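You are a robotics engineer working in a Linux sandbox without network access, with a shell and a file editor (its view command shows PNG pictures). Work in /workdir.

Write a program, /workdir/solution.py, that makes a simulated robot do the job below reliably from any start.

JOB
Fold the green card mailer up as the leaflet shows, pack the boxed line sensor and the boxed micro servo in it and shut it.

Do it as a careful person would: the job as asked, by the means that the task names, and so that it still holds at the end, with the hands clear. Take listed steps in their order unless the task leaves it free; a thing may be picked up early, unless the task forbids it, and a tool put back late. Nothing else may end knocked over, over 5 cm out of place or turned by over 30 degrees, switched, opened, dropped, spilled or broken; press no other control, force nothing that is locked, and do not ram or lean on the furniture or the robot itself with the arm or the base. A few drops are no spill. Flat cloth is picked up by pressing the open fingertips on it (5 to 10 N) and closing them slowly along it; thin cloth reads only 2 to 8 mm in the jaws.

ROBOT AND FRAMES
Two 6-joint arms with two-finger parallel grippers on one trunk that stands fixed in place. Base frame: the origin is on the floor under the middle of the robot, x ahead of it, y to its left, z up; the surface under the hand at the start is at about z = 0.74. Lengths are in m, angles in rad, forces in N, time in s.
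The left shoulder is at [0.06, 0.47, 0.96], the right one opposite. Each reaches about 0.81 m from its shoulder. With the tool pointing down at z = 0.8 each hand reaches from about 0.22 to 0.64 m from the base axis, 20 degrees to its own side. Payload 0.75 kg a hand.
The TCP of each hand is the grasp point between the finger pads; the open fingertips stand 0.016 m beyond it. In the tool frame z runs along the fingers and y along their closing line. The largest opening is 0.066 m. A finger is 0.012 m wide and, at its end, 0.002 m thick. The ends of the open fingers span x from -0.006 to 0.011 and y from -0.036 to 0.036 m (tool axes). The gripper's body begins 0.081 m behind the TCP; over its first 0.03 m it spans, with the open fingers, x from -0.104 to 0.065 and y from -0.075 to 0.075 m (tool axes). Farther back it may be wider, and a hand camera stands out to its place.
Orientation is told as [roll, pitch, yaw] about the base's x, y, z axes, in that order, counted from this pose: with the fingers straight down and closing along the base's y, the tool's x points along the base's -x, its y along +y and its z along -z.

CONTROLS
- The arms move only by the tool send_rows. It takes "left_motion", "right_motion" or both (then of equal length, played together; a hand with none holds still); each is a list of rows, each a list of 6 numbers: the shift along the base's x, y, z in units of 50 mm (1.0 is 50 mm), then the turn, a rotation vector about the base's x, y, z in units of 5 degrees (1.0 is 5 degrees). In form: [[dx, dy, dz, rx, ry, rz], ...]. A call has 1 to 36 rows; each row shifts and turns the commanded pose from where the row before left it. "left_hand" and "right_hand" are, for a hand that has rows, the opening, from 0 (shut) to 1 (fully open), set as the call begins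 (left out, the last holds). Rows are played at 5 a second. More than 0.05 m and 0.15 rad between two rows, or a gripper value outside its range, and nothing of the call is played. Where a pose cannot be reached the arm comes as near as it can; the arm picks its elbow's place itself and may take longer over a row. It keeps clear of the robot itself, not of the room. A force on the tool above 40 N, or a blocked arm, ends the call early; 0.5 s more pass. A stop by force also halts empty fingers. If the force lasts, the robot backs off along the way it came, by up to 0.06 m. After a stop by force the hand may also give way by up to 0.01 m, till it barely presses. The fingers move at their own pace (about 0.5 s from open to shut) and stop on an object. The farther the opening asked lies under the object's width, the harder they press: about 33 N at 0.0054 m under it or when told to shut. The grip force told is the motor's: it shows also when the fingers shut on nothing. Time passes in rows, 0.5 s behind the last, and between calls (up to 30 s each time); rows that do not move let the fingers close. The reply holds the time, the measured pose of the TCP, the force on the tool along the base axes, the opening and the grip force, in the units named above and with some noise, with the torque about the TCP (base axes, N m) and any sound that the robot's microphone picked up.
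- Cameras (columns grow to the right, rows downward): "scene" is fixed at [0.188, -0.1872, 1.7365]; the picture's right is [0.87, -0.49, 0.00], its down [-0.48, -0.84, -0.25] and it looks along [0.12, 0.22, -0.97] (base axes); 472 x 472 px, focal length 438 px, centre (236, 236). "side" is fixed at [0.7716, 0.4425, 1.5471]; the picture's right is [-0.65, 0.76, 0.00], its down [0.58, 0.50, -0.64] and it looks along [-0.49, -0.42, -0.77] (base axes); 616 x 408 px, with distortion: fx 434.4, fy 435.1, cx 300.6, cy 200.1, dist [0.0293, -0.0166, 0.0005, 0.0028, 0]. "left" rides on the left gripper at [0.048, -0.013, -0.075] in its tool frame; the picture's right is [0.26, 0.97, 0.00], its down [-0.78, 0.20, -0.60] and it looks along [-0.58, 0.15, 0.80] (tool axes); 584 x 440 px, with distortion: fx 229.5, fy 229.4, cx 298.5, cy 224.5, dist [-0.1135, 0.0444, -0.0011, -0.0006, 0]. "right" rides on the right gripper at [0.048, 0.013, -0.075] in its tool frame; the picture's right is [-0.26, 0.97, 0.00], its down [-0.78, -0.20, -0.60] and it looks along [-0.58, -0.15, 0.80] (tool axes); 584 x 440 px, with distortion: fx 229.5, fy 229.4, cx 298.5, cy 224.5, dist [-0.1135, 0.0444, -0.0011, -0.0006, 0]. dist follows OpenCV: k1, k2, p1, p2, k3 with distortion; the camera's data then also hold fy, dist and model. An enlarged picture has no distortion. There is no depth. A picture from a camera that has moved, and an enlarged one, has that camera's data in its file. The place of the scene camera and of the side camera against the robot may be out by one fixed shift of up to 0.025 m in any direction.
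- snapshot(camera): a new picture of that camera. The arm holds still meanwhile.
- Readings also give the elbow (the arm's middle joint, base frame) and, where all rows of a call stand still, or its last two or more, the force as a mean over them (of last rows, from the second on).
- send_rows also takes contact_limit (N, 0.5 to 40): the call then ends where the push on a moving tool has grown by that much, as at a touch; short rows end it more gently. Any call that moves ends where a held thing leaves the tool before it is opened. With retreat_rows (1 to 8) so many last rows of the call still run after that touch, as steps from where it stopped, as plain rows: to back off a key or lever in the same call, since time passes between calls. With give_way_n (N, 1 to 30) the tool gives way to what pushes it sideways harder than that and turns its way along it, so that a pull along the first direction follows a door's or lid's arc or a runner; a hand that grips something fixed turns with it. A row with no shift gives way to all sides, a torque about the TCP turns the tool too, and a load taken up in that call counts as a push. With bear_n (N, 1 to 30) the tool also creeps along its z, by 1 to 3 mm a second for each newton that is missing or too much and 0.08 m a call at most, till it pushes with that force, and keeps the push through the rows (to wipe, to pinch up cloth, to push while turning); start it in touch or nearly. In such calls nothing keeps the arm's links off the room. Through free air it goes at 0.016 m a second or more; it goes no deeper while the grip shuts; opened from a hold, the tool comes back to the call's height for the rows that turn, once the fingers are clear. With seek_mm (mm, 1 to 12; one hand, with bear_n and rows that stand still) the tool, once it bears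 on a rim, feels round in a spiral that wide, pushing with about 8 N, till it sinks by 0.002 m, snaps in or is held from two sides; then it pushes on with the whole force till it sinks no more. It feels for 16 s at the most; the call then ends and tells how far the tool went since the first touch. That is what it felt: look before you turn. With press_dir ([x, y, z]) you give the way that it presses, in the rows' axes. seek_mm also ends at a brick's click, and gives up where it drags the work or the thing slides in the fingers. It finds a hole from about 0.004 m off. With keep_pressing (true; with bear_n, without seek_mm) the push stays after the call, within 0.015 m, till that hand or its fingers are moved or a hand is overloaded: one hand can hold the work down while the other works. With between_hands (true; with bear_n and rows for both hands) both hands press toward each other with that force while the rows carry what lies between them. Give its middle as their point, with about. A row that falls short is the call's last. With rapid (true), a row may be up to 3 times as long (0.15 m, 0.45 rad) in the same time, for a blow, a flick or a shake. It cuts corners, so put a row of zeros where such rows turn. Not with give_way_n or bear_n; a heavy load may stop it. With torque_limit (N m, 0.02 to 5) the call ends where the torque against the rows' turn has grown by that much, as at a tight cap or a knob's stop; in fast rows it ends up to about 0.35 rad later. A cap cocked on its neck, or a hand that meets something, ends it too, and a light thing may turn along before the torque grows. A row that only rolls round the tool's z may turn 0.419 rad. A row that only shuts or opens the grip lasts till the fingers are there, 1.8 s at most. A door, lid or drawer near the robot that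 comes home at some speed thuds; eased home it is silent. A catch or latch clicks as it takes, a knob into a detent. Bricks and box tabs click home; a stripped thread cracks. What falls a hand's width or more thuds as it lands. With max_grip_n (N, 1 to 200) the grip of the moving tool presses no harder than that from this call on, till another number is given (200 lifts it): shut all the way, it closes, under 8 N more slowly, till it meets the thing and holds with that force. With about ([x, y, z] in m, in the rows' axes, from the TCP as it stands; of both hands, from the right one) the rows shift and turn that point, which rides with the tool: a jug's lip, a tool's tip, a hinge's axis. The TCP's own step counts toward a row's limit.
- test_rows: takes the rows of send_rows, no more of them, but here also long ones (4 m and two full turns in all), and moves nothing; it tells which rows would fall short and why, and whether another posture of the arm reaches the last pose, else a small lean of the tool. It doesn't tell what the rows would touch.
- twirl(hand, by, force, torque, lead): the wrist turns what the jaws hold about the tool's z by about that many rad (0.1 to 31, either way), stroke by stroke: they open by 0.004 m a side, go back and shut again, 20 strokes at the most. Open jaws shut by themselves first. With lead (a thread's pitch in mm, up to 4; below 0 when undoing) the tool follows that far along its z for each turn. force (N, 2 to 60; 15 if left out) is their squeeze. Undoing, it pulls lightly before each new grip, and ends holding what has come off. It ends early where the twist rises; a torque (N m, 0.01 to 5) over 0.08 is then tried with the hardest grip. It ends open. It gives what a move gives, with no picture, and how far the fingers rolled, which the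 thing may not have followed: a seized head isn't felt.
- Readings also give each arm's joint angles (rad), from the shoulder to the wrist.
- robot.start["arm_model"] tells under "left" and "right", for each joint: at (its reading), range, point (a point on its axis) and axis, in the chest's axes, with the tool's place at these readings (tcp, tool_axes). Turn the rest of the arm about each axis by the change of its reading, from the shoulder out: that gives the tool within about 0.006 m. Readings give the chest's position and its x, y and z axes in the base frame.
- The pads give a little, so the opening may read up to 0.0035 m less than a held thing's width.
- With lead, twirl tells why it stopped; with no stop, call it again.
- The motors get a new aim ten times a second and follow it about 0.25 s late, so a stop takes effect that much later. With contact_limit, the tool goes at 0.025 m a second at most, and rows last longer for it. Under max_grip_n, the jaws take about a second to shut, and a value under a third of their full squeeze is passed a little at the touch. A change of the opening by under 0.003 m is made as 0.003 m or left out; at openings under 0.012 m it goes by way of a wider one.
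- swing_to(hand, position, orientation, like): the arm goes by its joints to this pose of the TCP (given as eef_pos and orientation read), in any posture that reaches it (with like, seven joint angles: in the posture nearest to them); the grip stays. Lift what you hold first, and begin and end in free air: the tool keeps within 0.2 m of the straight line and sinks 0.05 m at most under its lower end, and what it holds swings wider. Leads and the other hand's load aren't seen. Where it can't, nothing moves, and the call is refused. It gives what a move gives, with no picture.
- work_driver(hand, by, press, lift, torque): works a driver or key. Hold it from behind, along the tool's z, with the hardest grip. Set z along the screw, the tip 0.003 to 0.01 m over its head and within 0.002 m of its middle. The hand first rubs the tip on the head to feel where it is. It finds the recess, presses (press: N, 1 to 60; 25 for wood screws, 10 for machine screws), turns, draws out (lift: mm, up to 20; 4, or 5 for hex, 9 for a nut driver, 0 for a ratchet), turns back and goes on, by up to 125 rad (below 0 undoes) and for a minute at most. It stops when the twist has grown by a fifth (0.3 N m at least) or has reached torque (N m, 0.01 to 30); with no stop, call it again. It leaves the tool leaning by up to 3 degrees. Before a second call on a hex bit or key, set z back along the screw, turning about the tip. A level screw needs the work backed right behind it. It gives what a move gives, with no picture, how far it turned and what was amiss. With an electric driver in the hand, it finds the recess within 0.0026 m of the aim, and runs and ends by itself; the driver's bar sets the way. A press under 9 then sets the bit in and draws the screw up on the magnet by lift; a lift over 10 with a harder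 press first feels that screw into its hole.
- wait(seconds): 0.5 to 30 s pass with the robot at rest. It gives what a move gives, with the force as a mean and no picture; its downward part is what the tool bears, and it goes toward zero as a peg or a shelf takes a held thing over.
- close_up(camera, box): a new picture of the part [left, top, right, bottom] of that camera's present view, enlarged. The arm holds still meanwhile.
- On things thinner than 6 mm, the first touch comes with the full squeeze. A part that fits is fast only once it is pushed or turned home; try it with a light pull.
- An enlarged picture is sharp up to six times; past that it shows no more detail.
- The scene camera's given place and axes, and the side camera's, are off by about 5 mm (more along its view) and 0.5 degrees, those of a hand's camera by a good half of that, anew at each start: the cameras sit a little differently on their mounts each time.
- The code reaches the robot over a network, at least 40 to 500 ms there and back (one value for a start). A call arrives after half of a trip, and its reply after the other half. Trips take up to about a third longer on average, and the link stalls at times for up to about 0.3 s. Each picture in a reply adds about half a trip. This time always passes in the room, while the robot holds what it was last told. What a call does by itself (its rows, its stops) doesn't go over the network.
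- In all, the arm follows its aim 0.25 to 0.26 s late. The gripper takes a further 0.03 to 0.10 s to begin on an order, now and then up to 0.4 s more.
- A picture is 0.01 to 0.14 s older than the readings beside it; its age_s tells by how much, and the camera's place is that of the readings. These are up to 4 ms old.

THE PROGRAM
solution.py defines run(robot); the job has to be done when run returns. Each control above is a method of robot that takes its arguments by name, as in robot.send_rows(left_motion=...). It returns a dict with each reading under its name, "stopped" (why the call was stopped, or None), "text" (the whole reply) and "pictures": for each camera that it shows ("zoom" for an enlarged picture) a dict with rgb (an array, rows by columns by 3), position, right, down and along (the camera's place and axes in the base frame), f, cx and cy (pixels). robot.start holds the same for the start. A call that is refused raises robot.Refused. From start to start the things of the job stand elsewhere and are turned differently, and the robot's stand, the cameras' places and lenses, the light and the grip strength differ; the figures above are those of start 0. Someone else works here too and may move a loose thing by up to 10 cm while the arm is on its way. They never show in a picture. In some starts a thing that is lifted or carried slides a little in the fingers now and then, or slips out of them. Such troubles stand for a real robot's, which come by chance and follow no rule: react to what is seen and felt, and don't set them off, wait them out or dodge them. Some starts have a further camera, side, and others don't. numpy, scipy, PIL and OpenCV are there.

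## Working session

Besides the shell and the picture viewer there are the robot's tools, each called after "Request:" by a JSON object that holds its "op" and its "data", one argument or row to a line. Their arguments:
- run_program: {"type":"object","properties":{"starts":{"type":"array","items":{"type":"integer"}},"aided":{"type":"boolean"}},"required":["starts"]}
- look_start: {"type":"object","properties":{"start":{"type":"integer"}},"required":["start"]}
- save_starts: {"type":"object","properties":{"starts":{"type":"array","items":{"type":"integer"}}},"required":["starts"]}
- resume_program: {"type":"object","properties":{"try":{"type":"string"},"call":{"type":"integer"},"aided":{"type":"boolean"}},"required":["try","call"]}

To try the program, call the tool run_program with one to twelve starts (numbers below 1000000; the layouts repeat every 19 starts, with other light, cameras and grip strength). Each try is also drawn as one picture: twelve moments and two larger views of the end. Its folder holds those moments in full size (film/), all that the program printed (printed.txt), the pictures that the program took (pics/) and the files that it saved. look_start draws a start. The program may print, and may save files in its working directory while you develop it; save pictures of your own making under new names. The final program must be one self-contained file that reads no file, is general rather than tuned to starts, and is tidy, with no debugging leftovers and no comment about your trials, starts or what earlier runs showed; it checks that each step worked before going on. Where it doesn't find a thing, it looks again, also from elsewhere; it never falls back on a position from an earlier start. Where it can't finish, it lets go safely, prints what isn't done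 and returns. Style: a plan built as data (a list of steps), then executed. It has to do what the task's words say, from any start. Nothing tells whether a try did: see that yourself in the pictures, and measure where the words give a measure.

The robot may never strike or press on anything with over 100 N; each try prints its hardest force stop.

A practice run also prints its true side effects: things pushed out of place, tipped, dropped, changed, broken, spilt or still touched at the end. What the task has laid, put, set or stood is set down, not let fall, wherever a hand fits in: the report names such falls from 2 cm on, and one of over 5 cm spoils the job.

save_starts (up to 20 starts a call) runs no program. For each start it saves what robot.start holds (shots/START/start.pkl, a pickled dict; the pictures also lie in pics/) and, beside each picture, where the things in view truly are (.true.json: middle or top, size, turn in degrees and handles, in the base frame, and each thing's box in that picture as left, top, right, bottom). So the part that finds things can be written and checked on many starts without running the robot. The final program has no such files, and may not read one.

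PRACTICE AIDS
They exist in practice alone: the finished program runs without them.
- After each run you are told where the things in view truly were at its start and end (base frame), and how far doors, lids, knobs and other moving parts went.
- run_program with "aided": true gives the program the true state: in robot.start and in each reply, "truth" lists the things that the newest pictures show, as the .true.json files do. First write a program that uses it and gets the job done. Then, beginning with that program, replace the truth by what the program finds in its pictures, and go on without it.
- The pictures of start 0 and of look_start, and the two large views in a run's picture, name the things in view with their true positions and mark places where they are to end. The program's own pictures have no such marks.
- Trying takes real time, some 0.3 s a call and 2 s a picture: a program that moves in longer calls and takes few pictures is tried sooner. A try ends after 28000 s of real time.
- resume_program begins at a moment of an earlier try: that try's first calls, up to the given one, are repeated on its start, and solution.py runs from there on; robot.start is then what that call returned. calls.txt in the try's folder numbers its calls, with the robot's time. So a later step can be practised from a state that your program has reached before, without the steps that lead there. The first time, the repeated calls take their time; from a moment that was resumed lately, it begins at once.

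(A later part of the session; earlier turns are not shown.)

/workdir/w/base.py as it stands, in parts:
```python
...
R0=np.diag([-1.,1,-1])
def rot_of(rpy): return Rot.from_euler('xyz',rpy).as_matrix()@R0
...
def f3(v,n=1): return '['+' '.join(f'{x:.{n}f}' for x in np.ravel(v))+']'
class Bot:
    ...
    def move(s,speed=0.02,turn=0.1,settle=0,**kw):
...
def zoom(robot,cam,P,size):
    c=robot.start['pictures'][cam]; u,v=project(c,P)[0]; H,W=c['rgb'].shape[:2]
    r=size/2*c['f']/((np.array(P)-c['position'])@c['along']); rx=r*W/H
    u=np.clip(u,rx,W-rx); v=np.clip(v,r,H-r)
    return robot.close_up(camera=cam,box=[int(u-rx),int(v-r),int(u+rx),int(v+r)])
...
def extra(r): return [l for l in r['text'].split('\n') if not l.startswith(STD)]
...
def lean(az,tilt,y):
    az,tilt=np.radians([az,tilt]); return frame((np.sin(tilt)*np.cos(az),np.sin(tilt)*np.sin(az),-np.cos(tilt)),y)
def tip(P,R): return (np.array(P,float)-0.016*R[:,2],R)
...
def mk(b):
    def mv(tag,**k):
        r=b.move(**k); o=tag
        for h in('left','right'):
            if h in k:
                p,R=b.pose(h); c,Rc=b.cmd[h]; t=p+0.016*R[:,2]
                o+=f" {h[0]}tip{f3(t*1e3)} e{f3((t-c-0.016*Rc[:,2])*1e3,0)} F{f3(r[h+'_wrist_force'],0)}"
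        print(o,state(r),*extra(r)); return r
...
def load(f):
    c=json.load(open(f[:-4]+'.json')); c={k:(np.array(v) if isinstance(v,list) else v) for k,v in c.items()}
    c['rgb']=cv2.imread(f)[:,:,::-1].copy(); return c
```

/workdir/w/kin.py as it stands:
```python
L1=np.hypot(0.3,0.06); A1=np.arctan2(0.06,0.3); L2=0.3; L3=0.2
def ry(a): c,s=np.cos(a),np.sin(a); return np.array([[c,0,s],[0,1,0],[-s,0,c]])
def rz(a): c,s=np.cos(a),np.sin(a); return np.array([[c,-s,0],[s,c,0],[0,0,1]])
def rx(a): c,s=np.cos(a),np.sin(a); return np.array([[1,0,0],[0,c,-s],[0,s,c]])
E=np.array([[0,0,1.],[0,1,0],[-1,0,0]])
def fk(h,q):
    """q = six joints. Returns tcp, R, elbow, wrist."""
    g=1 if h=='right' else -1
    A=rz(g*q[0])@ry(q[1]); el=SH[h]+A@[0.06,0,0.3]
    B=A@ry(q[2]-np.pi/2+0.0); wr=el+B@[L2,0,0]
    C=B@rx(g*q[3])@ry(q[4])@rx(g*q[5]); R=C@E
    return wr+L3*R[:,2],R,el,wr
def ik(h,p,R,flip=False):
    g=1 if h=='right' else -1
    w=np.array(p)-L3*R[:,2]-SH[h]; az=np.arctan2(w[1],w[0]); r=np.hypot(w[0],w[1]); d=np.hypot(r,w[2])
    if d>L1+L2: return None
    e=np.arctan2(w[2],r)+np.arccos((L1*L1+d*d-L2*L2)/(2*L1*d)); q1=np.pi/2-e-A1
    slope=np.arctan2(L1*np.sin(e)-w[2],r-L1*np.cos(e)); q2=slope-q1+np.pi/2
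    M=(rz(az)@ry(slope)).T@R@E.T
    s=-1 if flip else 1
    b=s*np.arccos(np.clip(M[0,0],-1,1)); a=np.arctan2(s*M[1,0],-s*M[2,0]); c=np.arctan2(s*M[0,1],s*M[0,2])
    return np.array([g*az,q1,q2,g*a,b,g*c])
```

View /workdir/w/m.png

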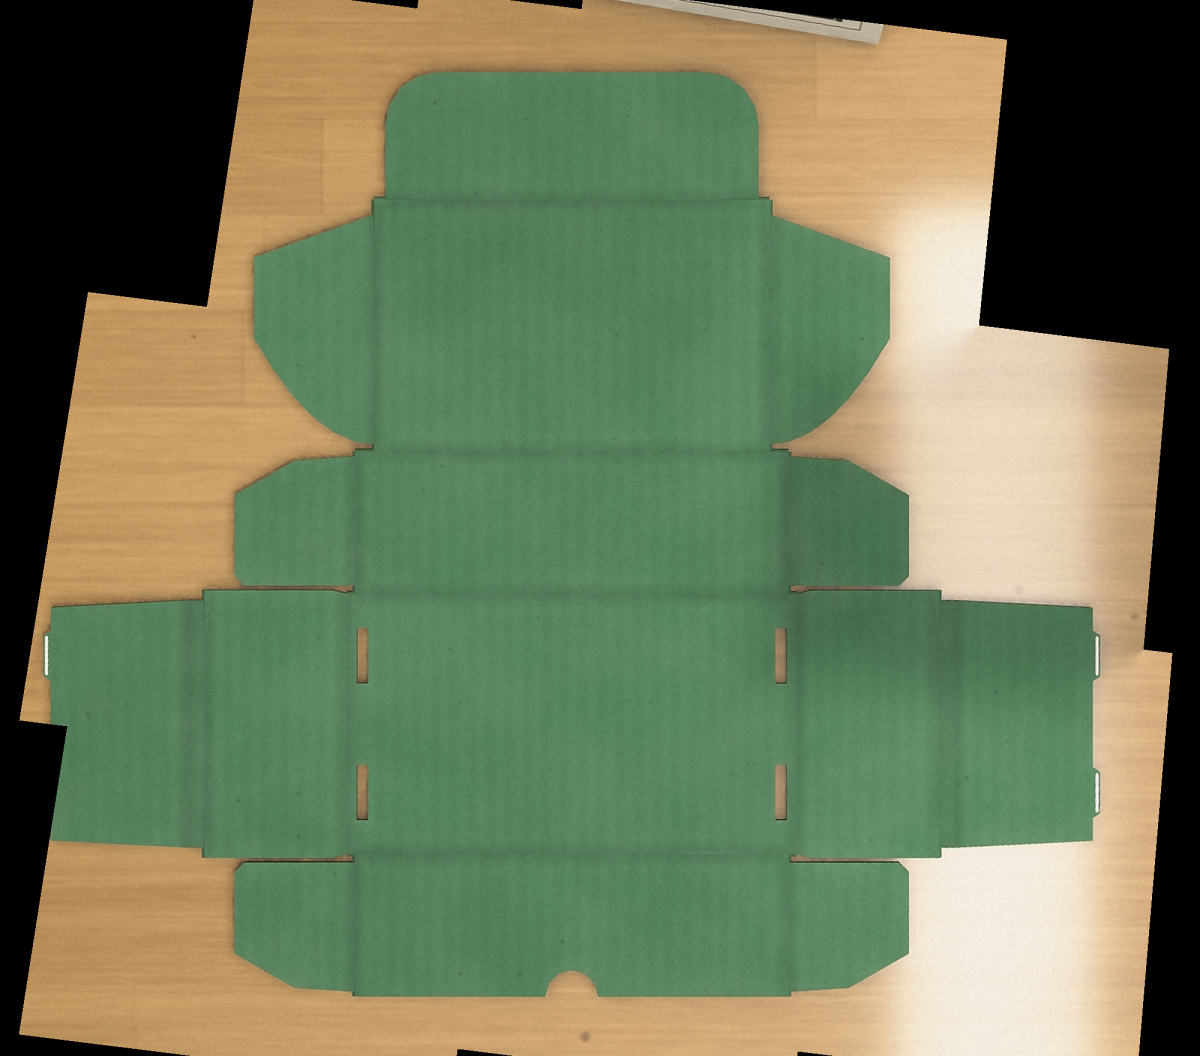

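View /workdir/w/m2.png

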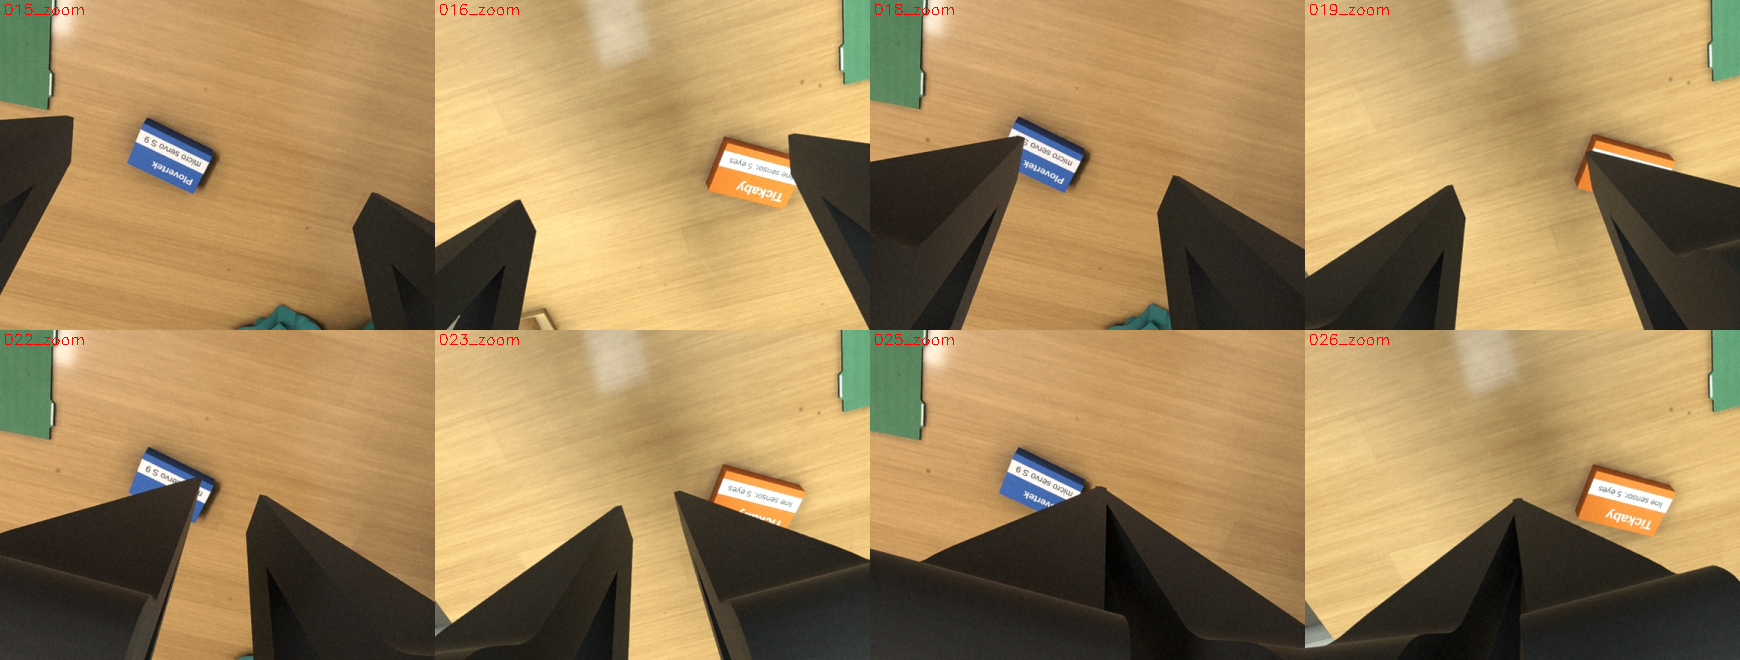

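```bash
cd /workdir; cat > w/t.py <<'EOF'
exec(open('w/base.py').read())
import glob
from scipy.optimize import least_squares
fs=sorted(glob.glob('runs/009_start7/pics/*zoom.png'))[9:]
logs=[json.loads(l) for l in open('runs/009_start7/log.jsonl')][1:]
for k,f in enumerate(fs[:6]):
    h=('left','right')[k%2]; r=logs[k//2]['r']; c=load(f)
    R=rot_of(r[h+'_orientation']); p=np.array(r[h+'_eef_pos'])
    if k<2: print(h,f3(R.T@(c['position']-p)*1e3),[f3(R.T@c[a],4) for a in('right','down','along')],c['f'],c['cx'],c['cy'],c['rgb'].shape)
    m=(cv2.GaussianBlur(c['rgb'],(0,0),0.8).max(2)<100).astype('u1')
    cs,_=cv2.findContours(m,cv2.RETR_EXTERNAL,cv2.CHAIN_APPROX_NONE)
    for q in cs:
        if cv2.contourArea(q)>5000:
            a=cv2.approxPolyDP(q,1.5,True)[:,0]; o=[]
            for x,y in a:
                d=R.T@(c['right']*(x+.5-c['cx'])/c['f']+c['down']*(y+.5-c['cy'])/c['f']+c['along']); P=R.T@(c['position']-p)
                Q=(P+d*(0.016-P[2])/d[2])*1e3
                o.append(f'{x},{y}:({Q[0]:.1f},{Q[1]:.1f})')
            print(h,r[h+'_grip_width'],' '.join(o))
im=cv2.imread(fs[2]); im2=cv2.imread(fs[3])
cv2.imwrite('w/m.png',((np.hstack([im,im2])/255.)**0.5*255).astype('u1'))
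EOF
python3 w/t.py
```

```text
left [47.9 -12.7 -74.5] ['[0.2564 0.9665 0.0009]', '[-0.7758 0.2064 -0.5964]', '[-0.5766 0.1522 0.8027]'] 578.9 287.3 332.6 (443, 584, 3)
left 0.0661 583,299:(4.5,55.9) 507,260:(8.4,38.3) 499,259:(8.2,36.8) 473,306:(-2.2,36.8) 498,424:(-29.6,56.0) 466,435:(-34.6,50.7) 460,439:(-36.2,49.9) 441,440:(-37.6,45.9) 436,434:(-36.1,44.0) 427,429:(-35.1,41.5) 377,409:(-32.2,28.6) 396,420:(-34.2,33.8) 393,436:(-39.1,35.0) 386,430:(-37.7,32.8) 376,430:(-38.3,30.6) 373,427:(-37.6,29.6) 373,411:(-32.9,27.9) 359,425:(-37.8,26.4) 348,426:(-38.7,24.2) 340,433:(-41.3,23.2) 328,435:(-42.6,20.7) 317,442:(-45.4,19.0) 325,439:(-44.0,20.5) 347,437:(-42.1,25.1) 355,430:(-39.5,26.1) 357,431:(-39.7,26.6) 354,439:(-42.3,26.8) 356,442:(-43.1,27.6) 364,442:(-42.7,29.3) 374,434:(-39.6,30.6) 383,442:(-41.6,33.5) 399,442:(-40.6,37.0) 398,432:(-37.6,35.6) 401,425:(-35.4,35.4) 409,426:(-35.2,37.2) 412,431:(-36.5,38.5) 422,435:(-37.2,41.1) 426,442:(-39.1,42.9) 447,442:(-37.8,47.5) 450,440:(-37.0,47.9) 451,442:(-37.6,48.4) 583,442:(-29.9,77.3)
left 0.0661 95,157:(8.5,-34.0) 73,156:(7.8,-37.4) 0,161:(4.0,-48.6) 0,393:(-48.3,-50.1) 94,217:(-2.0,-33.4) 98,159:(8.3,-33.5)
right [48.6 12.9 -74.3] ['[-0.2549 0.9670 0.0004]', '[-0.7759 -0.2043 -0.5968]', '[-0.5771 -0.1524 0.8024]'] 578.9 287.3 332.6 (443, 584, 3)
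right 0.0661 114,269:(5.3,-30.7) 103,272:(5.2,-32.9) 0,332:(-2.1,-58.1) 0,442:(-29.7,-74.9) 15,442:(-30.6,-71.6) 31,423:(-26.1,-65.0) 33,425:(-26.7,-64.9) 24,442:(-31.1,-69.7) 111,442:(-36.1,-50.6) 134,309:(-3.7,-30.7)
right 0.0661 475,182:(5.4,33.2) 478,233:(-4.1,33.1) 583,440:(-62.6,52.7) 583,193:(-1.1,50.3) 486,180:(5.3,35.0)
left 0.033 407,236:(8.1,19.5) 386,284:(-2.0,19.4) 401,415:(-32.7,34.5) 398,416:(-33.2,34.0) 383,408:(-31.7,29.9) 379,408:(-31.9,29.1) 398,418:(-33.7,34.2) 397,432:(-37.9,35.6) 392,434:(-38.8,34.7) 386,428:(-37.3,32.7) 374,427:(-37.7,30.1) 376,425:(-37.0,30.3) 374,423:(-36.5,29.6) 376,409:(-32.4,28.6) 359,425:(-38.0,26.6) 349,425:(-38.5,24.5) 337,433:(-41.6,22.7) 331,433:(-42.0,21.4) 322,437:(-43.7,19.8) 317,442:(-45.6,19.2) 329,437:(-43.3,21.4) 346,436:(-42.0,25.0) 359,427:(-38.6,26.8) 363,428:(-38.6,27.8) 361,430:(-39.3,27.6) 362,433:(-40.2,28.1) 354,438:(-42.2,26.9) 354,442:(-43.4,27.3) 364,442:(-42.8,29.5) 375,433:(-39.5,30.9) 379,434:(-39.5,31.9) 386,442:(-41.6,34.3) 400,442:(-40.8,37.4) 402,435:(-38.5,37.0) 404,442:(-40.5,38.3) 583,442:(-30.1,77.6) 583,334:(-2.9,60.7) 420,240:(8.0,22.0)
left 0.033 206,185:(8.4,-15.9) 200,183:(8.5,-16.9) 181,185:(7.3,-19.8) 0,217:(-6.2,-48.7) 0,442:(-63.9,-50.3) 121,442:(-56.9,-23.8) 196,242:(-2.4,-15.7)
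right 0.033 197,249:(5.5,-14.7) 188,251:(5.6,-16.4) 14,366:(-10.2,-59.8) 1,372:(-10.9,-63.2) 0,442:(-29.4,-74.7) 200,442:(-40.9,-31.0) 214,291:(-3.5,-14.7)
right 0.033 378,203:(6.0,17.4) 377,212:(4.4,16.9) 382,224:(2.0,17.4) 388,259:(-5.0,17.3) 456,442:(-55.6,24.9) 583,442:(-62.9,52.6) 583,252:(-12.3,50.7) 384,202:(5.9,18.3)
left 0.0129 349,221:(8.2,8.8) 331,270:(-1.8,8.7) 340,427:(-39.7,22.7) 338,433:(-41.6,22.9) 323,437:(-43.7,20.0) 319,441:(-45.2,19.5) 325,438:(-43.9,20.5) 337,437:(-42.9,23.1) 340,442:(-44.3,24.2) 583,442:(-30.1,77.5) 583,365:(-10.0,65.0) 359,224:(8.1,10.6)
left 0.0129 294,207:(8.2,-0.9) 285,198:(9.4,-2.8) 200,157:(12.6,-17.7) 196,164:(11.4,-18.1) 261,196:(8.7,-6.8) 259,199:(8.1,-7.0) 0,273:(-17.8,-49.1) 0,442:(-64.1,-50.4) 202,442:(-52.3,-6.0) 249,274:(-6.4,-5.4) 256,256:(-2.5,-5.0) 268,205:(7.5,-5.3) 273,201:(8.4,-4.6) 285,207:(7.9,-2.4) 286,211:(7.2,-2.1) 266,250:(-0.9,-3.6) 273,249:(-0.4,-2.4) 277,245:(0.6,-1.9) 293,216:(6.6,-0.7)
right 0.0129 250,237:(5.4,-5.1) 243,237:(5.7,-6.3) 27,392:(-17.3,-61.1) 16,397:(-18.0,-64.0) 0,411:(-20.8,-69.5) 0,442:(-29.5,-74.8) 258,442:(-44.4,-18.4) 264,279:(-3.4,-5.1)
right 0.0129 322,218:(5.7,7.7) 329,240:(1.3,8.0) 331,256:(-1.9,7.7) 335,264:(-3.6,8.0) 336,276:(-6.1,7.7) 340,284:(-8.0,8.0) 385,442:(-51.7,9.4) 583,442:(-63.1,52.7) 583,309:(-25.1,51.2) 532,288:(-17.8,42.0) 376,234:(0.4,16.1) 371,230:(1.3,15.4) 329,216:(5.7,8.9)
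```

View /workdir/w/m.png

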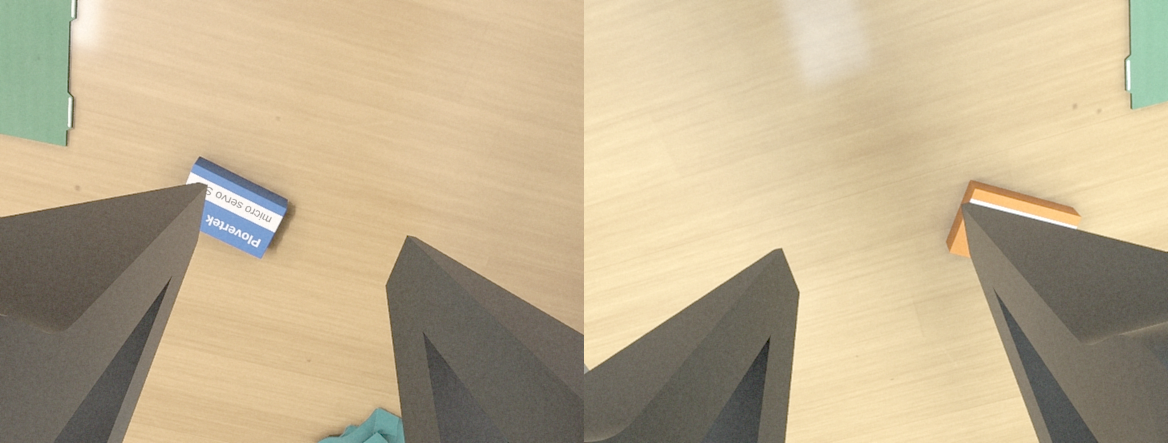

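```bash
cd /workdir
sed -i 's/L1=np.hypot(0.3,0.06); A1=np.arctan2(0.06,0.3); L2=0.3; L3=0.2/L1=np.hypot(0.3,0.05955); A1=np.arctan2(0.05955,0.3); L2=0.3; L3=0.1997/; s/A@\[0.06,0,0.3\]/A@[0.05955,0,0.3]/' w/kin.py
cat > w/e5.py <<'EOF'
def run(robot):
    b=Bot(robot); mv=mk(b); t0=time.time()
    rng=np.random.default_rng(3)
    def sample(h,prev):
        g=1 if h=='left' else -1
        while True:
            P=np.array([rng.uniform(.33,.50),g*rng.uniform(0.07,.24),rng.uniform(.78,.86)])
            if prev is not None and rng.random()<0.5: P=np.clip(prev+rng.normal(0,.012,3),[.33,-1,.78],[.5,1,.86]); P[1]=g*max(g*P[1],0.07)
            az=rng.uniform(-120,10)*g; R=lean(az,rng.uniform(8,45),rz(rng.uniform(-1.2,0.6)*g)@[0,1,0])
            p,R=tip(P,R); q=ik(h,p,R)
            if q is None or q[4]<0.3 or abs(q[3])>1.7 or abs(q[5])>2.3 or q[2]<0.6 or q[1]>1.1: continue
            pts=np.array([p+R@[x,y,z] for x in(-.12,.07) for y in(-.08,.08) for z in(-.08,-.15)])
            if (pts[:,0]<0.24).any() or (g*pts[:,1]<0.02).any() or (pts[:,2]<.79).any(): continue
            return P,q
    prev={'left':None,'right':None}
    mv('park',left=[((0.36,0.2,0.92),R0)],right=[((0.36,-0.2,0.92),R0)],speed=0.04)
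    for i in range(26):
        k={}
        for h in prev:
            q0=ik(h,*b.cmd[h]); prev[h],q=sample(h,prev[h])
            k[h]=[fk(h,q0+(q-q0)*s)[:2] for s in np.linspace(0,1,7)[1:]]
        r=b.move(speed=0.04,turn=0.14,settle=1,**k)
        if extra(r): print(i,extra(r))
        for h in prev: robot.snapshot(camera=h)
    print('real',time.time()-t0)
EOF
cat w/base.py w/kin.py w/e5.py > solution.py
```

```text
(no output)
```

Request:
{"op": "run_program", "data": {
  "starts": [7,0],
  "aided": true
}}

```text
start 7: the program ran to its end; ended at 96 s after 79 calls; force stops 0; side effects: none; picture: runs/010_start7/film.png
truly, at the start (base frame, m): green card mailer middle [0.355, 0.01, 0.741], turned -90.0 degrees; boxed line sensor middle [0.456, -0.285, 0.748], turned -122.0 degrees; green card mailer inside top [0.359, 0.01, 0.743], turned -90.0 degrees; boxed micro servo middle [0.414, 0.328, 0.748], turned -103.0 degrees; green card mailer left outer wall middle [0.355, 0.133, 0.741], turned to -0.0 degrees (shut 90.0, open 0.0); green card mailer left wall top middle [0.355, 0.166, 0.741], turned to 0.0 degrees (shut 90.0, open 0.0); green card mailer left front ear middle [0.273, 0.124, 0.741], turned to -0.0 degrees (shut 90.0, open 0.0); green card mailer left inner wall middle [0.355, 0.199, 0.741], turned to 0.0 degrees (shut 90.0, open 0.0); green card mailer left back ear middle [0.437, 0.124, 0.741], turned to 0.0 degrees (shut 90.0, open 0.0); green card mailer right wall top middle [0.355, -0.145, 0.741], turned to 0.0 degrees (shut 90.0, open 0.0); green card mailer right outer wall middle [0.355, -0.113, 0.741], turned to -0.0 degrees (shut 90.0, open 0.0); green card mailer right inner wall middle [0.355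, -0.178, 0.741], turned to 0.0 degrees (shut 90.0, open 0.0); green card mailer right front ear middle [0.273, -0.103, 0.741], turned to -0.0 degrees (shut 90.0, open 0.0); green card mailer front wall middle [0.272, 0.01, 0.741], turned to 0.0 degrees (shut 90.0, open 0.0); green card mailer right back ear middle [0.438, -0.103, 0.741], turned to 0.0 degrees (shut 90.0, open 0.0); green card mailer back wall middle [0.439, 0.01, 0.741], turned to -0.0 degrees (shut 90.0, open 0.0)
truly, at the end (base frame, m): green card mailer middle [0.355, 0.01, 0.741], turned -90.0 degrees; boxed line sensor middle [0.456, -0.285, 0.748], turned -122.0 degrees; green card mailer inside top [0.359, 0.01, 0.743], turned -90.0 degrees; boxed micro servo middle [0.414, 0.328, 0.748], turned -103.0 degrees; green card mailer left back ear middle [0.437, 0.124, 0.741], turned to 0.0 degrees (shut 90.0, open 0.0); green card mailer left outer wall middle [0.355, 0.133, 0.741], turned to -0.0 degrees (shut 90.0, open 0.0); green card mailer back wall middle [0.439, 0.01, 0.741], turned to -0.0 degrees (shut 90.0, open 0.0); green card mailer left wall top middle [0.355, 0.166, 0.741], turned to 0.0 degrees (shut 90.0, open 0.0); green card mailer left lid wing middle [0.521, 0.114, 0.741], turned to 0.0 degrees (shut 90.0, open 0.0); green card mailer left inner wall middle [0.355, 0.199, 0.741], turned to 0.0 degrees (shut 90.0, open 0.0); green card mailer lid middle [0.521, 0.011, 0.741], turned to -0.0 degrees (shut 90.0, open 0.0); green card mailer left front ear middle [0.273, 0.124, 0.741], turned to -0.0 degrees (shut 90.0, open 0.0); green card mailer right lid wing middle [0.521, -0.093, 0.741], turned to 0.0 degrees (shut 90.0, open 0.0); green card mailer right back ear middle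 [0.438, -0.103, 0.741], turned to 0.0 degrees (shut 90.0, open 0.0); green card mailer right inner wall middle [0.355, -0.178, 0.741], turned to 0.0 degrees (shut 90.0, open 0.0); green card mailer front wall middle [0.272, 0.01, 0.741], turned to 0.0 degrees (shut 90.0, open 0.0)
truly, parts that move: green card mailer left outer wall turns from 90 (shut) to 0 (open) degrees: -0 at the start, -0 to -0 on the way, -0 at the end; green card mailer left wall top turns from 90 (shut) to 0 (open) degrees: 0 at the start, 0 to 0 on the way, 0 at the end; green card mailer left front ear turns from 90 (shut) to 0 (open) degrees: -0 at the start, -0 to -0 on the way, -0 at the end; green card mailer left inner wall turns from 90 (shut) to 0 (open) degrees: 0 at the start, 0 to 0 on the way, 0 at the end; green card mailer left back ear turns from 90 (shut) to 0 (open) degrees: 0 at the start, 0 to 0 on the way, 0 at the end; green card mailer right wall top turns from 90 (shut) to 0 (open) degrees: 0 at the start, 0 to 0 on the way, 0 at the end; green card mailer right outer wall turns from 90 (shut) to 0 (open) degrees: -0 at the start, -0 to -0 on the way, -0 at the end; green card mailer right inner wall turns from 90 (shut) to 0 (open) degrees: 0 at the start, 0 to 0 on the way, 0 at the end
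park ltip[358.9 201.0 905.9] e[-1 1 2] F[2 -3 1] rtip[357.6 -197.0 907.2] e[-2 3 3] F[0 0 1] M[355 10 741]-90/0 
real 255.06357526779175

start 0: the program ran to its end; ended at 96 s after 79 calls; force stops 0; side effects: none; picture: runs/010_start0/film.png
truly, at the start (base frame, m): green card mailer middle [0.332, -0.052, 0.741], turned -90.0 degrees; boxed line sensor middle [0.369, -0.335, 0.748], turned -106.0 degrees; green card mailer inside top [0.336, -0.052, 0.743], turned -90.0 degrees; boxed micro servo middle [0.408, 0.312, 0.748], turned -118.0 degrees; green card mailer right inner wall middle [0.333, -0.24, 0.741], turned to 0.0 degrees (shut 90.0, open 0.0); green card mailer right lid wing middle [0.498, -0.155, 0.741], turned to 0.0 degrees (shut 90.0, open 0.0); green card mailer right back ear middle [0.415, -0.165, 0.741], turned to 0.0 degrees (shut 90.0, open 0.0); green card mailer right wall top middle [0.333, -0.208, 0.741], turned to 0.0 degrees (shut 90.0, open 0.0); green card mailer right outer wall middle [0.332, -0.175, 0.741], turned to -0.0 degrees (shut 90.0, open 0.0); green card mailer left front ear middle [0.25, 0.062, 0.741], turned to -0.0 degrees (shut 90.0, open 0.0); green card mailer left outer wall middle [0.332, 0.071, 0.741], turned to -0.0 degrees (shut 90.0, open 0.0); green card mailer left wall top middle [0.332, 0.104, 0.741], turned to 0.0 degrees (shut 90.0, open 0.0); green card mailer left inner wall middle [0.332, 0.136, 0.741], turned to 0.0 degrees (shut 90.0, open 0.0); green card mailer front wall middle [0.249, -0.052, 0.741], turned to 0.0 degrees (shut 90.0, open 0.0); green card mailer left back ear middle [0.414, 0.062, 0.741], turned to 0.0 degrees (shut 90.0, open 0.0); green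 card mailer lid middle [0.498, -0.051, 0.741], turned to -0.0 degrees (shut 90.0, open 0.0)
truly, at the end (base frame, m): green card mailer middle [0.332, -0.052, 0.741], turned -90.0 degrees; boxed line sensor middle [0.369, -0.335, 0.748], turned -106.0 degrees; green card mailer inside top [0.336, -0.052, 0.743], turned -90.0 degrees; boxed micro servo middle [0.408, 0.312, 0.748], turned -118.0 degrees; green card mailer left back ear middle [0.414, 0.062, 0.741], turned to 0.0 degrees (shut 90.0, open 0.0); green card mailer left wall top middle [0.332, 0.104, 0.741], turned to 0.0 degrees (shut 90.0, open 0.0); green card mailer right lid wing middle [0.498, -0.155, 0.741], turned to 0.0 degrees (shut 90.0, open 0.0); green card mailer left outer wall middle [0.332, 0.071, 0.741], turned to -0.0 degrees (shut 90.0, open 0.0); green card mailer left lid wing middle [0.498, 0.052, 0.741], turned to 0.0 degrees (shut 90.0, open 0.0); green card mailer left inner wall middle [0.332, 0.136, 0.741], turned to 0.0 degrees (shut 90.0, open 0.0); green card mailer right back ear middle [0.415, -0.165, 0.741], turned to 0.0 degrees (shut 90.0, open 0.0); green card mailer back wall middle [0.416, -0.052, 0.741], turned to -0.0 degrees (shut 90.0, open 0.0); green card mailer lid middle [0.498, -0.051, 0.741], turned to -0.0 degrees (shut 90.0, open 0.0); green card mailer right inner wall middle [0.333, -0.24, 0.741], turned to 0.0 degrees (shut 90.0, open 0.0); green card mailer left front ear middle [0.25, 0.062, 0.741], turned to -0.0 degrees (shut 90.0, open 0.0); green card mailer right wall top middle [0.333, -0.208, 0.741], turned to 0.0 degrees (shut 90.0, open 0.0)
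truly, parts that move: green card mailer right inner wall turns from 90 (shut) to 0 (open) degrees: 0 at the start, 0 to 0 on the way, 0 at the end; green card mailer right lid wing turns from 90 (shut) to 0 (open) degrees: 0 at the start, 0 to 0 on the way, 0 at the end; green card mailer right back ear turns from 90 (shut) to 0 (open) degrees: 0 at the start, 0 to 0 on the way, 0 at the end; green card mailer right wall top turns from 90 (shut) to 0 (open) degrees: 0 at the start, 0 to 0 on the way, 0 at the end; green card mailer right outer wall turns from 90 (shut) to 0 (open) degrees: -0 at the start, -0 to -0 on the way, -0 at the end; green card mailer left front ear turns from 90 (shut) to 0 (open) degrees: -0 at the start, -0 to -0 on the way, -0 at the end; green card mailer left outer wall turns from 90 (shut) to 0 (open) degrees: -0 at the start, -0 to -0 on the way, -0 at the end; green card mailer left wall top turns from 90 (shut) to 0 (open) degrees: 0 at the start, 0 to 0 on the way, 0 at the end
park ltip[359.0 200.7 908.7] e[-1 1 5] F[1 -2 0] rtip[359.1 -199.0 904.4] e[-1 1 0] F[2 3 0] M[332 -52 741]-90/0 
real 254.18231415748596
```

```bash
cd /workdir; cat > w/t.py <<'EOF'
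exec(open('w/base.py').read()); exec(open('w/kin.py').read())
np.set_printoptions(precision=1,suppress=True,linewidth=150)
def grav(h,q):
    # gravity torque features: per-joint lever of (elbow, wrist, tcp) point masses
    F=np.zeros((6,4))
    def zs(q):
        p,R,el,wr=fk(h,q); return np.array([el[2],wr[2],p[2],R[2,0]*0.1])
    for j in range(6):
        d=np.zeros(6); d[j]=1e-5; F[j]=(zs(q+d)-zs(q-d))/2e-5
    return F
for run in ('010_start7','010_start0'):
  L=[json.loads(l) for l in open(f'runs/{run}/log.jsonl')]
  for h in('left','right'):
    qc=np.array([ik(h,*map(np.array,d['cmd'][h])) for d in L])
    qp=np.array([ik(h,np.array(d['r'][h+'_eef_pos']),rot_of(d['r'][h+'_orientation'])) for d in L])
    e=(qp-qc)[1:]*1e3; dq=np.diff(qc,axis=0); G=np.array([grav(h,q) for q in qc[1:]])
    print(run,h)
    for j in range(6):
        s=np.tanh(dq[:,j]/0.02)
        X=np.column_stack([s*0+1,s]); c=np.linalg.lstsq(X,e[:,j],rcond=None)[0]
        X2=np.column_stack([X,G[:,j,2],np.abs(dq[:,j])*s]); c2=np.linalg.lstsq(X2,e[:,j],rcond=None)[0]
        print(' ',j,'sd %.1f'%e[:,j].std(),c,'res %.1f'%(e[:,j]-X@c).std(),'|',c2,'res %.1f'%(e[:,j]-X2@c2).std())
print(np.column_stack([dq[:,:3]*1e3,e[:,:3]]))
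EOF
python3 w/t.py
```

```text
010_start7 left
  0 sd 6.9 [-4.4 -5.8] res 4.1 | [-4.3 -5.3  0.  -3. ] res 4.1
  1 sd 12.9 [ -0.  -11.7] res 6.4 | [-34.4 -12.7 -71.6  -8.4] res 5.8
  2 sd 12.7 [14.4 -9.8] res 8.5 | [ 16.5  -6.5   8.3 -14.4] res 8.3
  3 sd 13.0 [11.6 -2.6] res 12.7 | [10.9 -3.  25.1 -0.3] res 12.7
  4 sd 16.0 [-2.3 -2.6] res 15.8 | [ -2.4 -10.9  -2.1  35.1] res 15.1
  5 sd 13.3 [-10.3  -3.6] res 12.8 | [-10.3  -3.8   0.    0.2] res 12.8
010_start7 right
  0 sd 6.3 [-3.6 -4.5] res 4.6 | [-3.5 -5.4  0.   5.9] res 4.6
  1 sd 11.5 [ -1.5 -11.5] res 5.6 | [-33.1 -10.9 -63.5 -10.7] res 5.4
  2 sd 11.8 [15.1 -8.1] res 9.0 | [41.7 -7.2 89.5 -4. ] res 8.9
  3 sd 17.0 [15.6 -2.9] res 16.7 | [ 16.4   3.2 -20.2  -7.3] res 16.3
  4 sd 14.1 [-1.5 -0.4] res 14.1 | [-0.7 -1.5 30.3  4.7] res 14.0
  5 sd 17.9 [-14.8  -5.3] res 17.2 | [-14.9   3.    0.   -9. ] res 16.2
010_start0 left
  0 sd 6.4 [-6.4 -4.9] res 4.3 | [-6.5 -5.6  0.   4.3] res 4.3
  1 sd 13.0 [ -5.5 -12.5] res 5.1 | [-25.6 -14.3 -41.7   4.4] res 4.9
  2 sd 13.4 [ 19.6 -11.7] res 7.1 | [  7.3  -6.4 -42.7 -20.9] res 6.3
  3 sd 16.7 [18.1 -3. ] res 16.5 | [  22.1   -2.5 -139.5    4.9] res 15.7
  4 sd 14.7 [-0.2 -2.4] res 14.5 | [  0.4 -10.1  40.9  31.6] res 13.7
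  5 sd 19.1 [-17.5  -3.5] res 18.8 | [-17.    1.4   0.   -6.3] res 18.5
010_start0 right
  0 sd 6.8 [ 0.1 -5.3] res 4.6 | [ 0.3 -7.4  0.  14.5] res 4.4
  1 sd 10.2 [ -1.2 -10.9] res 3.8 | [-21.5 -13.4 -41.8  22.8] res 3.5
  2 sd 9.4 [13.  -8.8] res 4.4 | [ -4.   -9.2 -57.2   1.6] res 4.3
  3 sd 14.7 [-1.4  0.9] res 14.6 | [-1.8  0.8 31.4 -0.9] res 14.6
  4 sd 7.4 [-4.1 -0.5] res 7.4 | [-3.8 -4.8 -2.  16.3] res 7.1
  5 sd 15.9 [ 2.4 -2.4] res 15.8 | [ 2.4 -2.8  0.   0.5] res 15.8
[[ 105.1  142.5   68.6   -4.8  -13.4    7.2]
 [ -63.2   13.2  -20.9   10.2  -13.6   19.9]
 [-371.1   28.3  189.8   -0.5  -10.6   -2.7]
 [ 258.5  -45.1  -42.    -4.4    4.5   26.1]
 [  18.3  -18.1   -7.8  -10.7    7.2   20.2]
 [ -99.2   99.5 -259.     2.   -15.8   24.2]
 [   7.8   43.3  -33.4   -5.4  -12.1   13.3]
 [ -46.1   14.9  107.9    2.8   -9.3    0.6]
 [ -99.8   57.3   -4.8    5.8   -6.7    9.7]
 [ 331.3 -138.4   55.    -6.9   11.4    2.9]
 [  92.5   -1.1  184.    -7.4    6.8    7.7]
 [-241.3   91.2 -299.1   13.5  -16.3   24.2]
 [ 137.9  159.5 -296.5    2.3   -6.9   16.9]
 [-146.4  -69.2  220.    -1.9   13.8    7. ]
 [   3.6  116.1 -229.    -3.   -15.    27.1]
 [ -55.7 -246.8  469.9   12.2    5.5   -0.9]
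 [ 237.1   57.7  -37.7   -8.3  -15.3   22.1]
 [-173.6   41.6 -146.3    5.6  -13.7   26.9]
 [ 106.4  108.7 -230.    -0.5  -10.8   25.7]
 [-199.4 -130.5  422.7    7.2    7.7   10.4]
 [  27.2   32.9  -78.5   -2.2  -12.1   22.8]
 [  73.5   15.4 -453.4   -3.1  -10.5   24. ]
 [ 105.8 -142.1  382.    -5.6   13.8    5.1]
 [-342.4  125.1 -158.4   -3.3   -3.7   11.9]
 [ -50.1  -63.5  371.6   12.8    8.5    4.9]
 [  75.1   88.4 -411.6   -5.9   -9.3   17.5]]
```

```bash
cd /workdir; cat > w/t.py <<'EOF'
exec(open('w/base.py').read()); exec(open('w/kin.py').read())
from scipy.optimize import least_squares
np.set_printoptions(precision=1,suppress=True,linewidth=150)
def jac(h,q):
    p,R=fk(h,q)[:2]; J=np.zeros((6,6))
    for j in range(6):
        d=np.zeros(6); d[j]=1e-6; p2,R2=fk(h,q+d)[:2]; J[:3,j]=(p2-p)/1e-6; J[3:,j]=Rot.from_matrix(R2@R.T).as_rotvec()/1e-6
    return J
for run in ('010_start7','010_start0'):
  L=[json.loads(l) for l in open(f'runs/{run}/log.jsonl')]
  for h in('left','right'):
    qc=np.array([ik(h,*map(np.array,d['cmd'][h])) for d in L])
    qp=np.array([ik(h,np.array(d['r'][h+'_eef_pos']),rot_of(d['r'][h+'_orientation'])) for d in L])
    E_=np.array([np.r_[np.array(d['r'][h+'_eef_pos'])-d['cmd'][h][0],Rot.from_matrix(rot_of(d['r'][h+'_orientation'])@np.array(d['cmd'][h][1]).T).as_rotvec()] for d in L])[1:]
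    W=np.array([np.r_[d['r'][h+'_wrist_force'],d['r'][h+'_wrist_torque']] for d in L])[1:]
    dq=np.diff(qc,axis=0); J=np.array([jac(h,q) for q in qc[1:]])
    tau=np.einsum('nij,ni->nj',J,W); e=(qp-qc)[1:]
    print(run,h,'cart mean',E_.mean(0)*1e3,'sd',E_.std(0)*1e3)
    for j in range(6):
        X=np.column_stack([np.ones(len(e)),tau[:,j]]); c=np.linalg.lstsq(X,e[:,j]*1e3,rcond=None)[0]
        s=np.tanh(dq[:,j]/0.02); X2=np.column_stack([X[:,0],s]); c2=np.linalg.lstsq(X2,tau[:,j],rcond=None)[0]
        print('  ',j,'e vs tau',c,'res %.1f'%(e[:,j]*1e3-X@c).std(),' tau vs sign %.2f %.2f res %.2f'%(*c2,(tau[:,j]-X2@c2).std()))
print(np.column_stack([E_*1e3,e*1e3,qc[1:,3:5]*10])[:14])
EOF
python3 w/t.py
```

```text
010_start7 left cart mean [-3.6  2.3 -3.  -0.5 13.5  0.1] sd [ 2.   2.6  3.5  4.7 14.2  6.8]
   0 e vs tau [-4.6  8.7] res 6.1  tau vs sign 0.11 -0.16 res 0.33
   1 e vs tau [-2.6 14.9] res 11.5  tau vs sign 0.13 -0.19 res 0.35
   2 e vs tau [13.8  8.5] res 8.6  tau vs sign 0.07 -1.09 res 0.34
   3 e vs tau [ 11.1 -29.2] res 12.6  tau vs sign -0.01 0.01 res 0.11
   4 e vs tau [-1.7 -7. ] res 15.3  tau vs sign 0.09 0.50 res 0.47
   5 e vs tau [-10.2  95.8] res 13.0  tau vs sign 0.00 -0.01 res 0.03
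010_start7 right cart mean [-4.  -2.7 -2.2  1.2 13.7  1.8] sd [ 2.   2.3  4.3  6.7 10.3  7.3]
   0 e vs tau [-3.8 -6.1] res 6.0  tau vs sign -0.02 -0.02 res 0.31
   1 e vs tau [-7.2  8.9] res 10.8  tau vs sign 0.34 -0.29 res 0.37
   2 e vs tau [13.2  8.2] res 9.2  tau vs sign 0.25 -0.87 res 0.38
   3 e vs tau [15.7 31.3] res 16.6  tau vs sign 0.01 0.02 res 0.11
   4 e vs tau [-1.3 -0.8] res 14.1  tau vs sign 0.21 0.42 res 0.34
   5 e vs tau [-14.6 -15.2] res 17.9  tau vs sign 0.01 -0.03 res 0.04
010_start0 left cart mean [-4.5  3.4 -1.8 -1.9 15.8 -0.2] sd [ 2.3  2.1  3.6  4.9 13.9  5.1]
   0 e vs tau [-6.4  7.2] res 5.5  tau vs sign 0.08 -0.23 res 0.38
   1 e vs tau [-8.4 10.7] res 12.2  tau vs sign 0.19 -0.21 res 0.37
   2 e vs tau [18.3 11.9] res 6.7  tau vs sign 0.11 -0.92 res 0.40
   3 e vs tau [ 17.6 -26.2] res 16.5  tau vs sign -0.02 0.05 res 0.10
   4 e vs tau [  0.7 -10.3] res 13.2  tau vs sign 0.10 0.43 res 0.46
   5 e vs tau [-17.1 -15.4] res 19.0  tau vs sign -0.00 -0.03 res 0.03
010_start0 right cart mean [-3.1 -2.5 -1.9 -5.   6.3 -1. ] sd [2.3 2.9 4.3 9.5 8.5 6.5]
   0 e vs tau [-0.2  7. ] res 6.5  tau vs sign 0.03 -0.11 res 0.24
   1 e vs tau [-5.7  8.6] res 9.2  tau vs sign 0.23 -0.26 res 0.47
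   2 e vs tau [12.1  7.3] res 5.4  tau vs sign 0.15 -1.05 res 0.38
   3 e vs tau [-1.4 -3.4] res 14.7  tau vs sign 0.02 0.06 res 0.11
   4 e vs tau [-4.  -0.4] res 7.4  tau vs sign 0.22 0.52 res 0.29
   5 e vs tau [ 2.3 20.7] res 15.9  tau vs sign 0.01 -0.02 res 0.02
[[  1.7  -2.2   4.3   3.4  -9.5   3.4  -4.8 -13.4   7.2  -5.9  -3.9  -3.9  -3.6   7.9]
 [ -5.8  -1.9   0.9  -8.7  -2.1  -0.3  10.2 -13.6  19.9 -13.1   2.   18.2  -2.8   7.9]
 [ -0.2   2.    6.3  13.2   1.3   2.7  -0.5 -10.6  -2.7   2.1  14.3   5.4  11.1   6.6]
 [ -6.2  -6.9  -9.  -14.3  16.4   4.3  -4.4   4.5  26.1   2.7  -9.3 -10.6  -0.9   4.6]
 [ -4.1  -7.3  -9.   -7.9  21.7  -5.7 -10.7   7.2  20.2  16.   -7.2 -15.6  -2.2   4.9]
 [ -5.6  -1.    0.6   2.5   3.1  10.6   2.  -15.8  24.2   7.7  -8.5 -12.1  -1.5   7.4]
 [ -4.1  -1.5   1.1  11.3  15.3   0.1  -5.4 -12.1  13.3  27.5   1.9 -21.4  -2.4   7.8]
 [ -1.2   3.1   4.4   8.5  -2.5  12.3   2.8  -9.3   0.6  19.6   2.6 -23.6   0.3   4.8]
 [ -4.9   2.    1.1   4.3  12.6   0.2   5.8  -6.7   9.7   5.4   5.1   6.9  10.4   7. ]
 [ -0.5  -3.3  -6.9  -9.9  13.4   5.2  -6.9  11.4   2.9  16.1  -0.6 -24.5  -2.6   4.7]
 [  0.3  -3.8  -5.   -6.    5.    1.1  -7.4   6.8   7.7 -19.2  -6.9  13.8 -13.4   3.9]
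 [ -6.8  -0.5   0.4 -11.4  -2.5  -5.6  13.5 -16.3  24.2 -24.2 -12.6  32.4   4.7   6. ]
 [ -1.9  -4.7  -0.8 -18.2  -4.8  -0.4   2.3  -6.9  16.9 -20.2   0.7  12.4  -1.5   9.7]
 [ -4.2  -1.   -7.9   1.3  20.5   1.7  -1.9  13.8   7.   20.5  -0.2 -17.1   3.9   7.6]]
```

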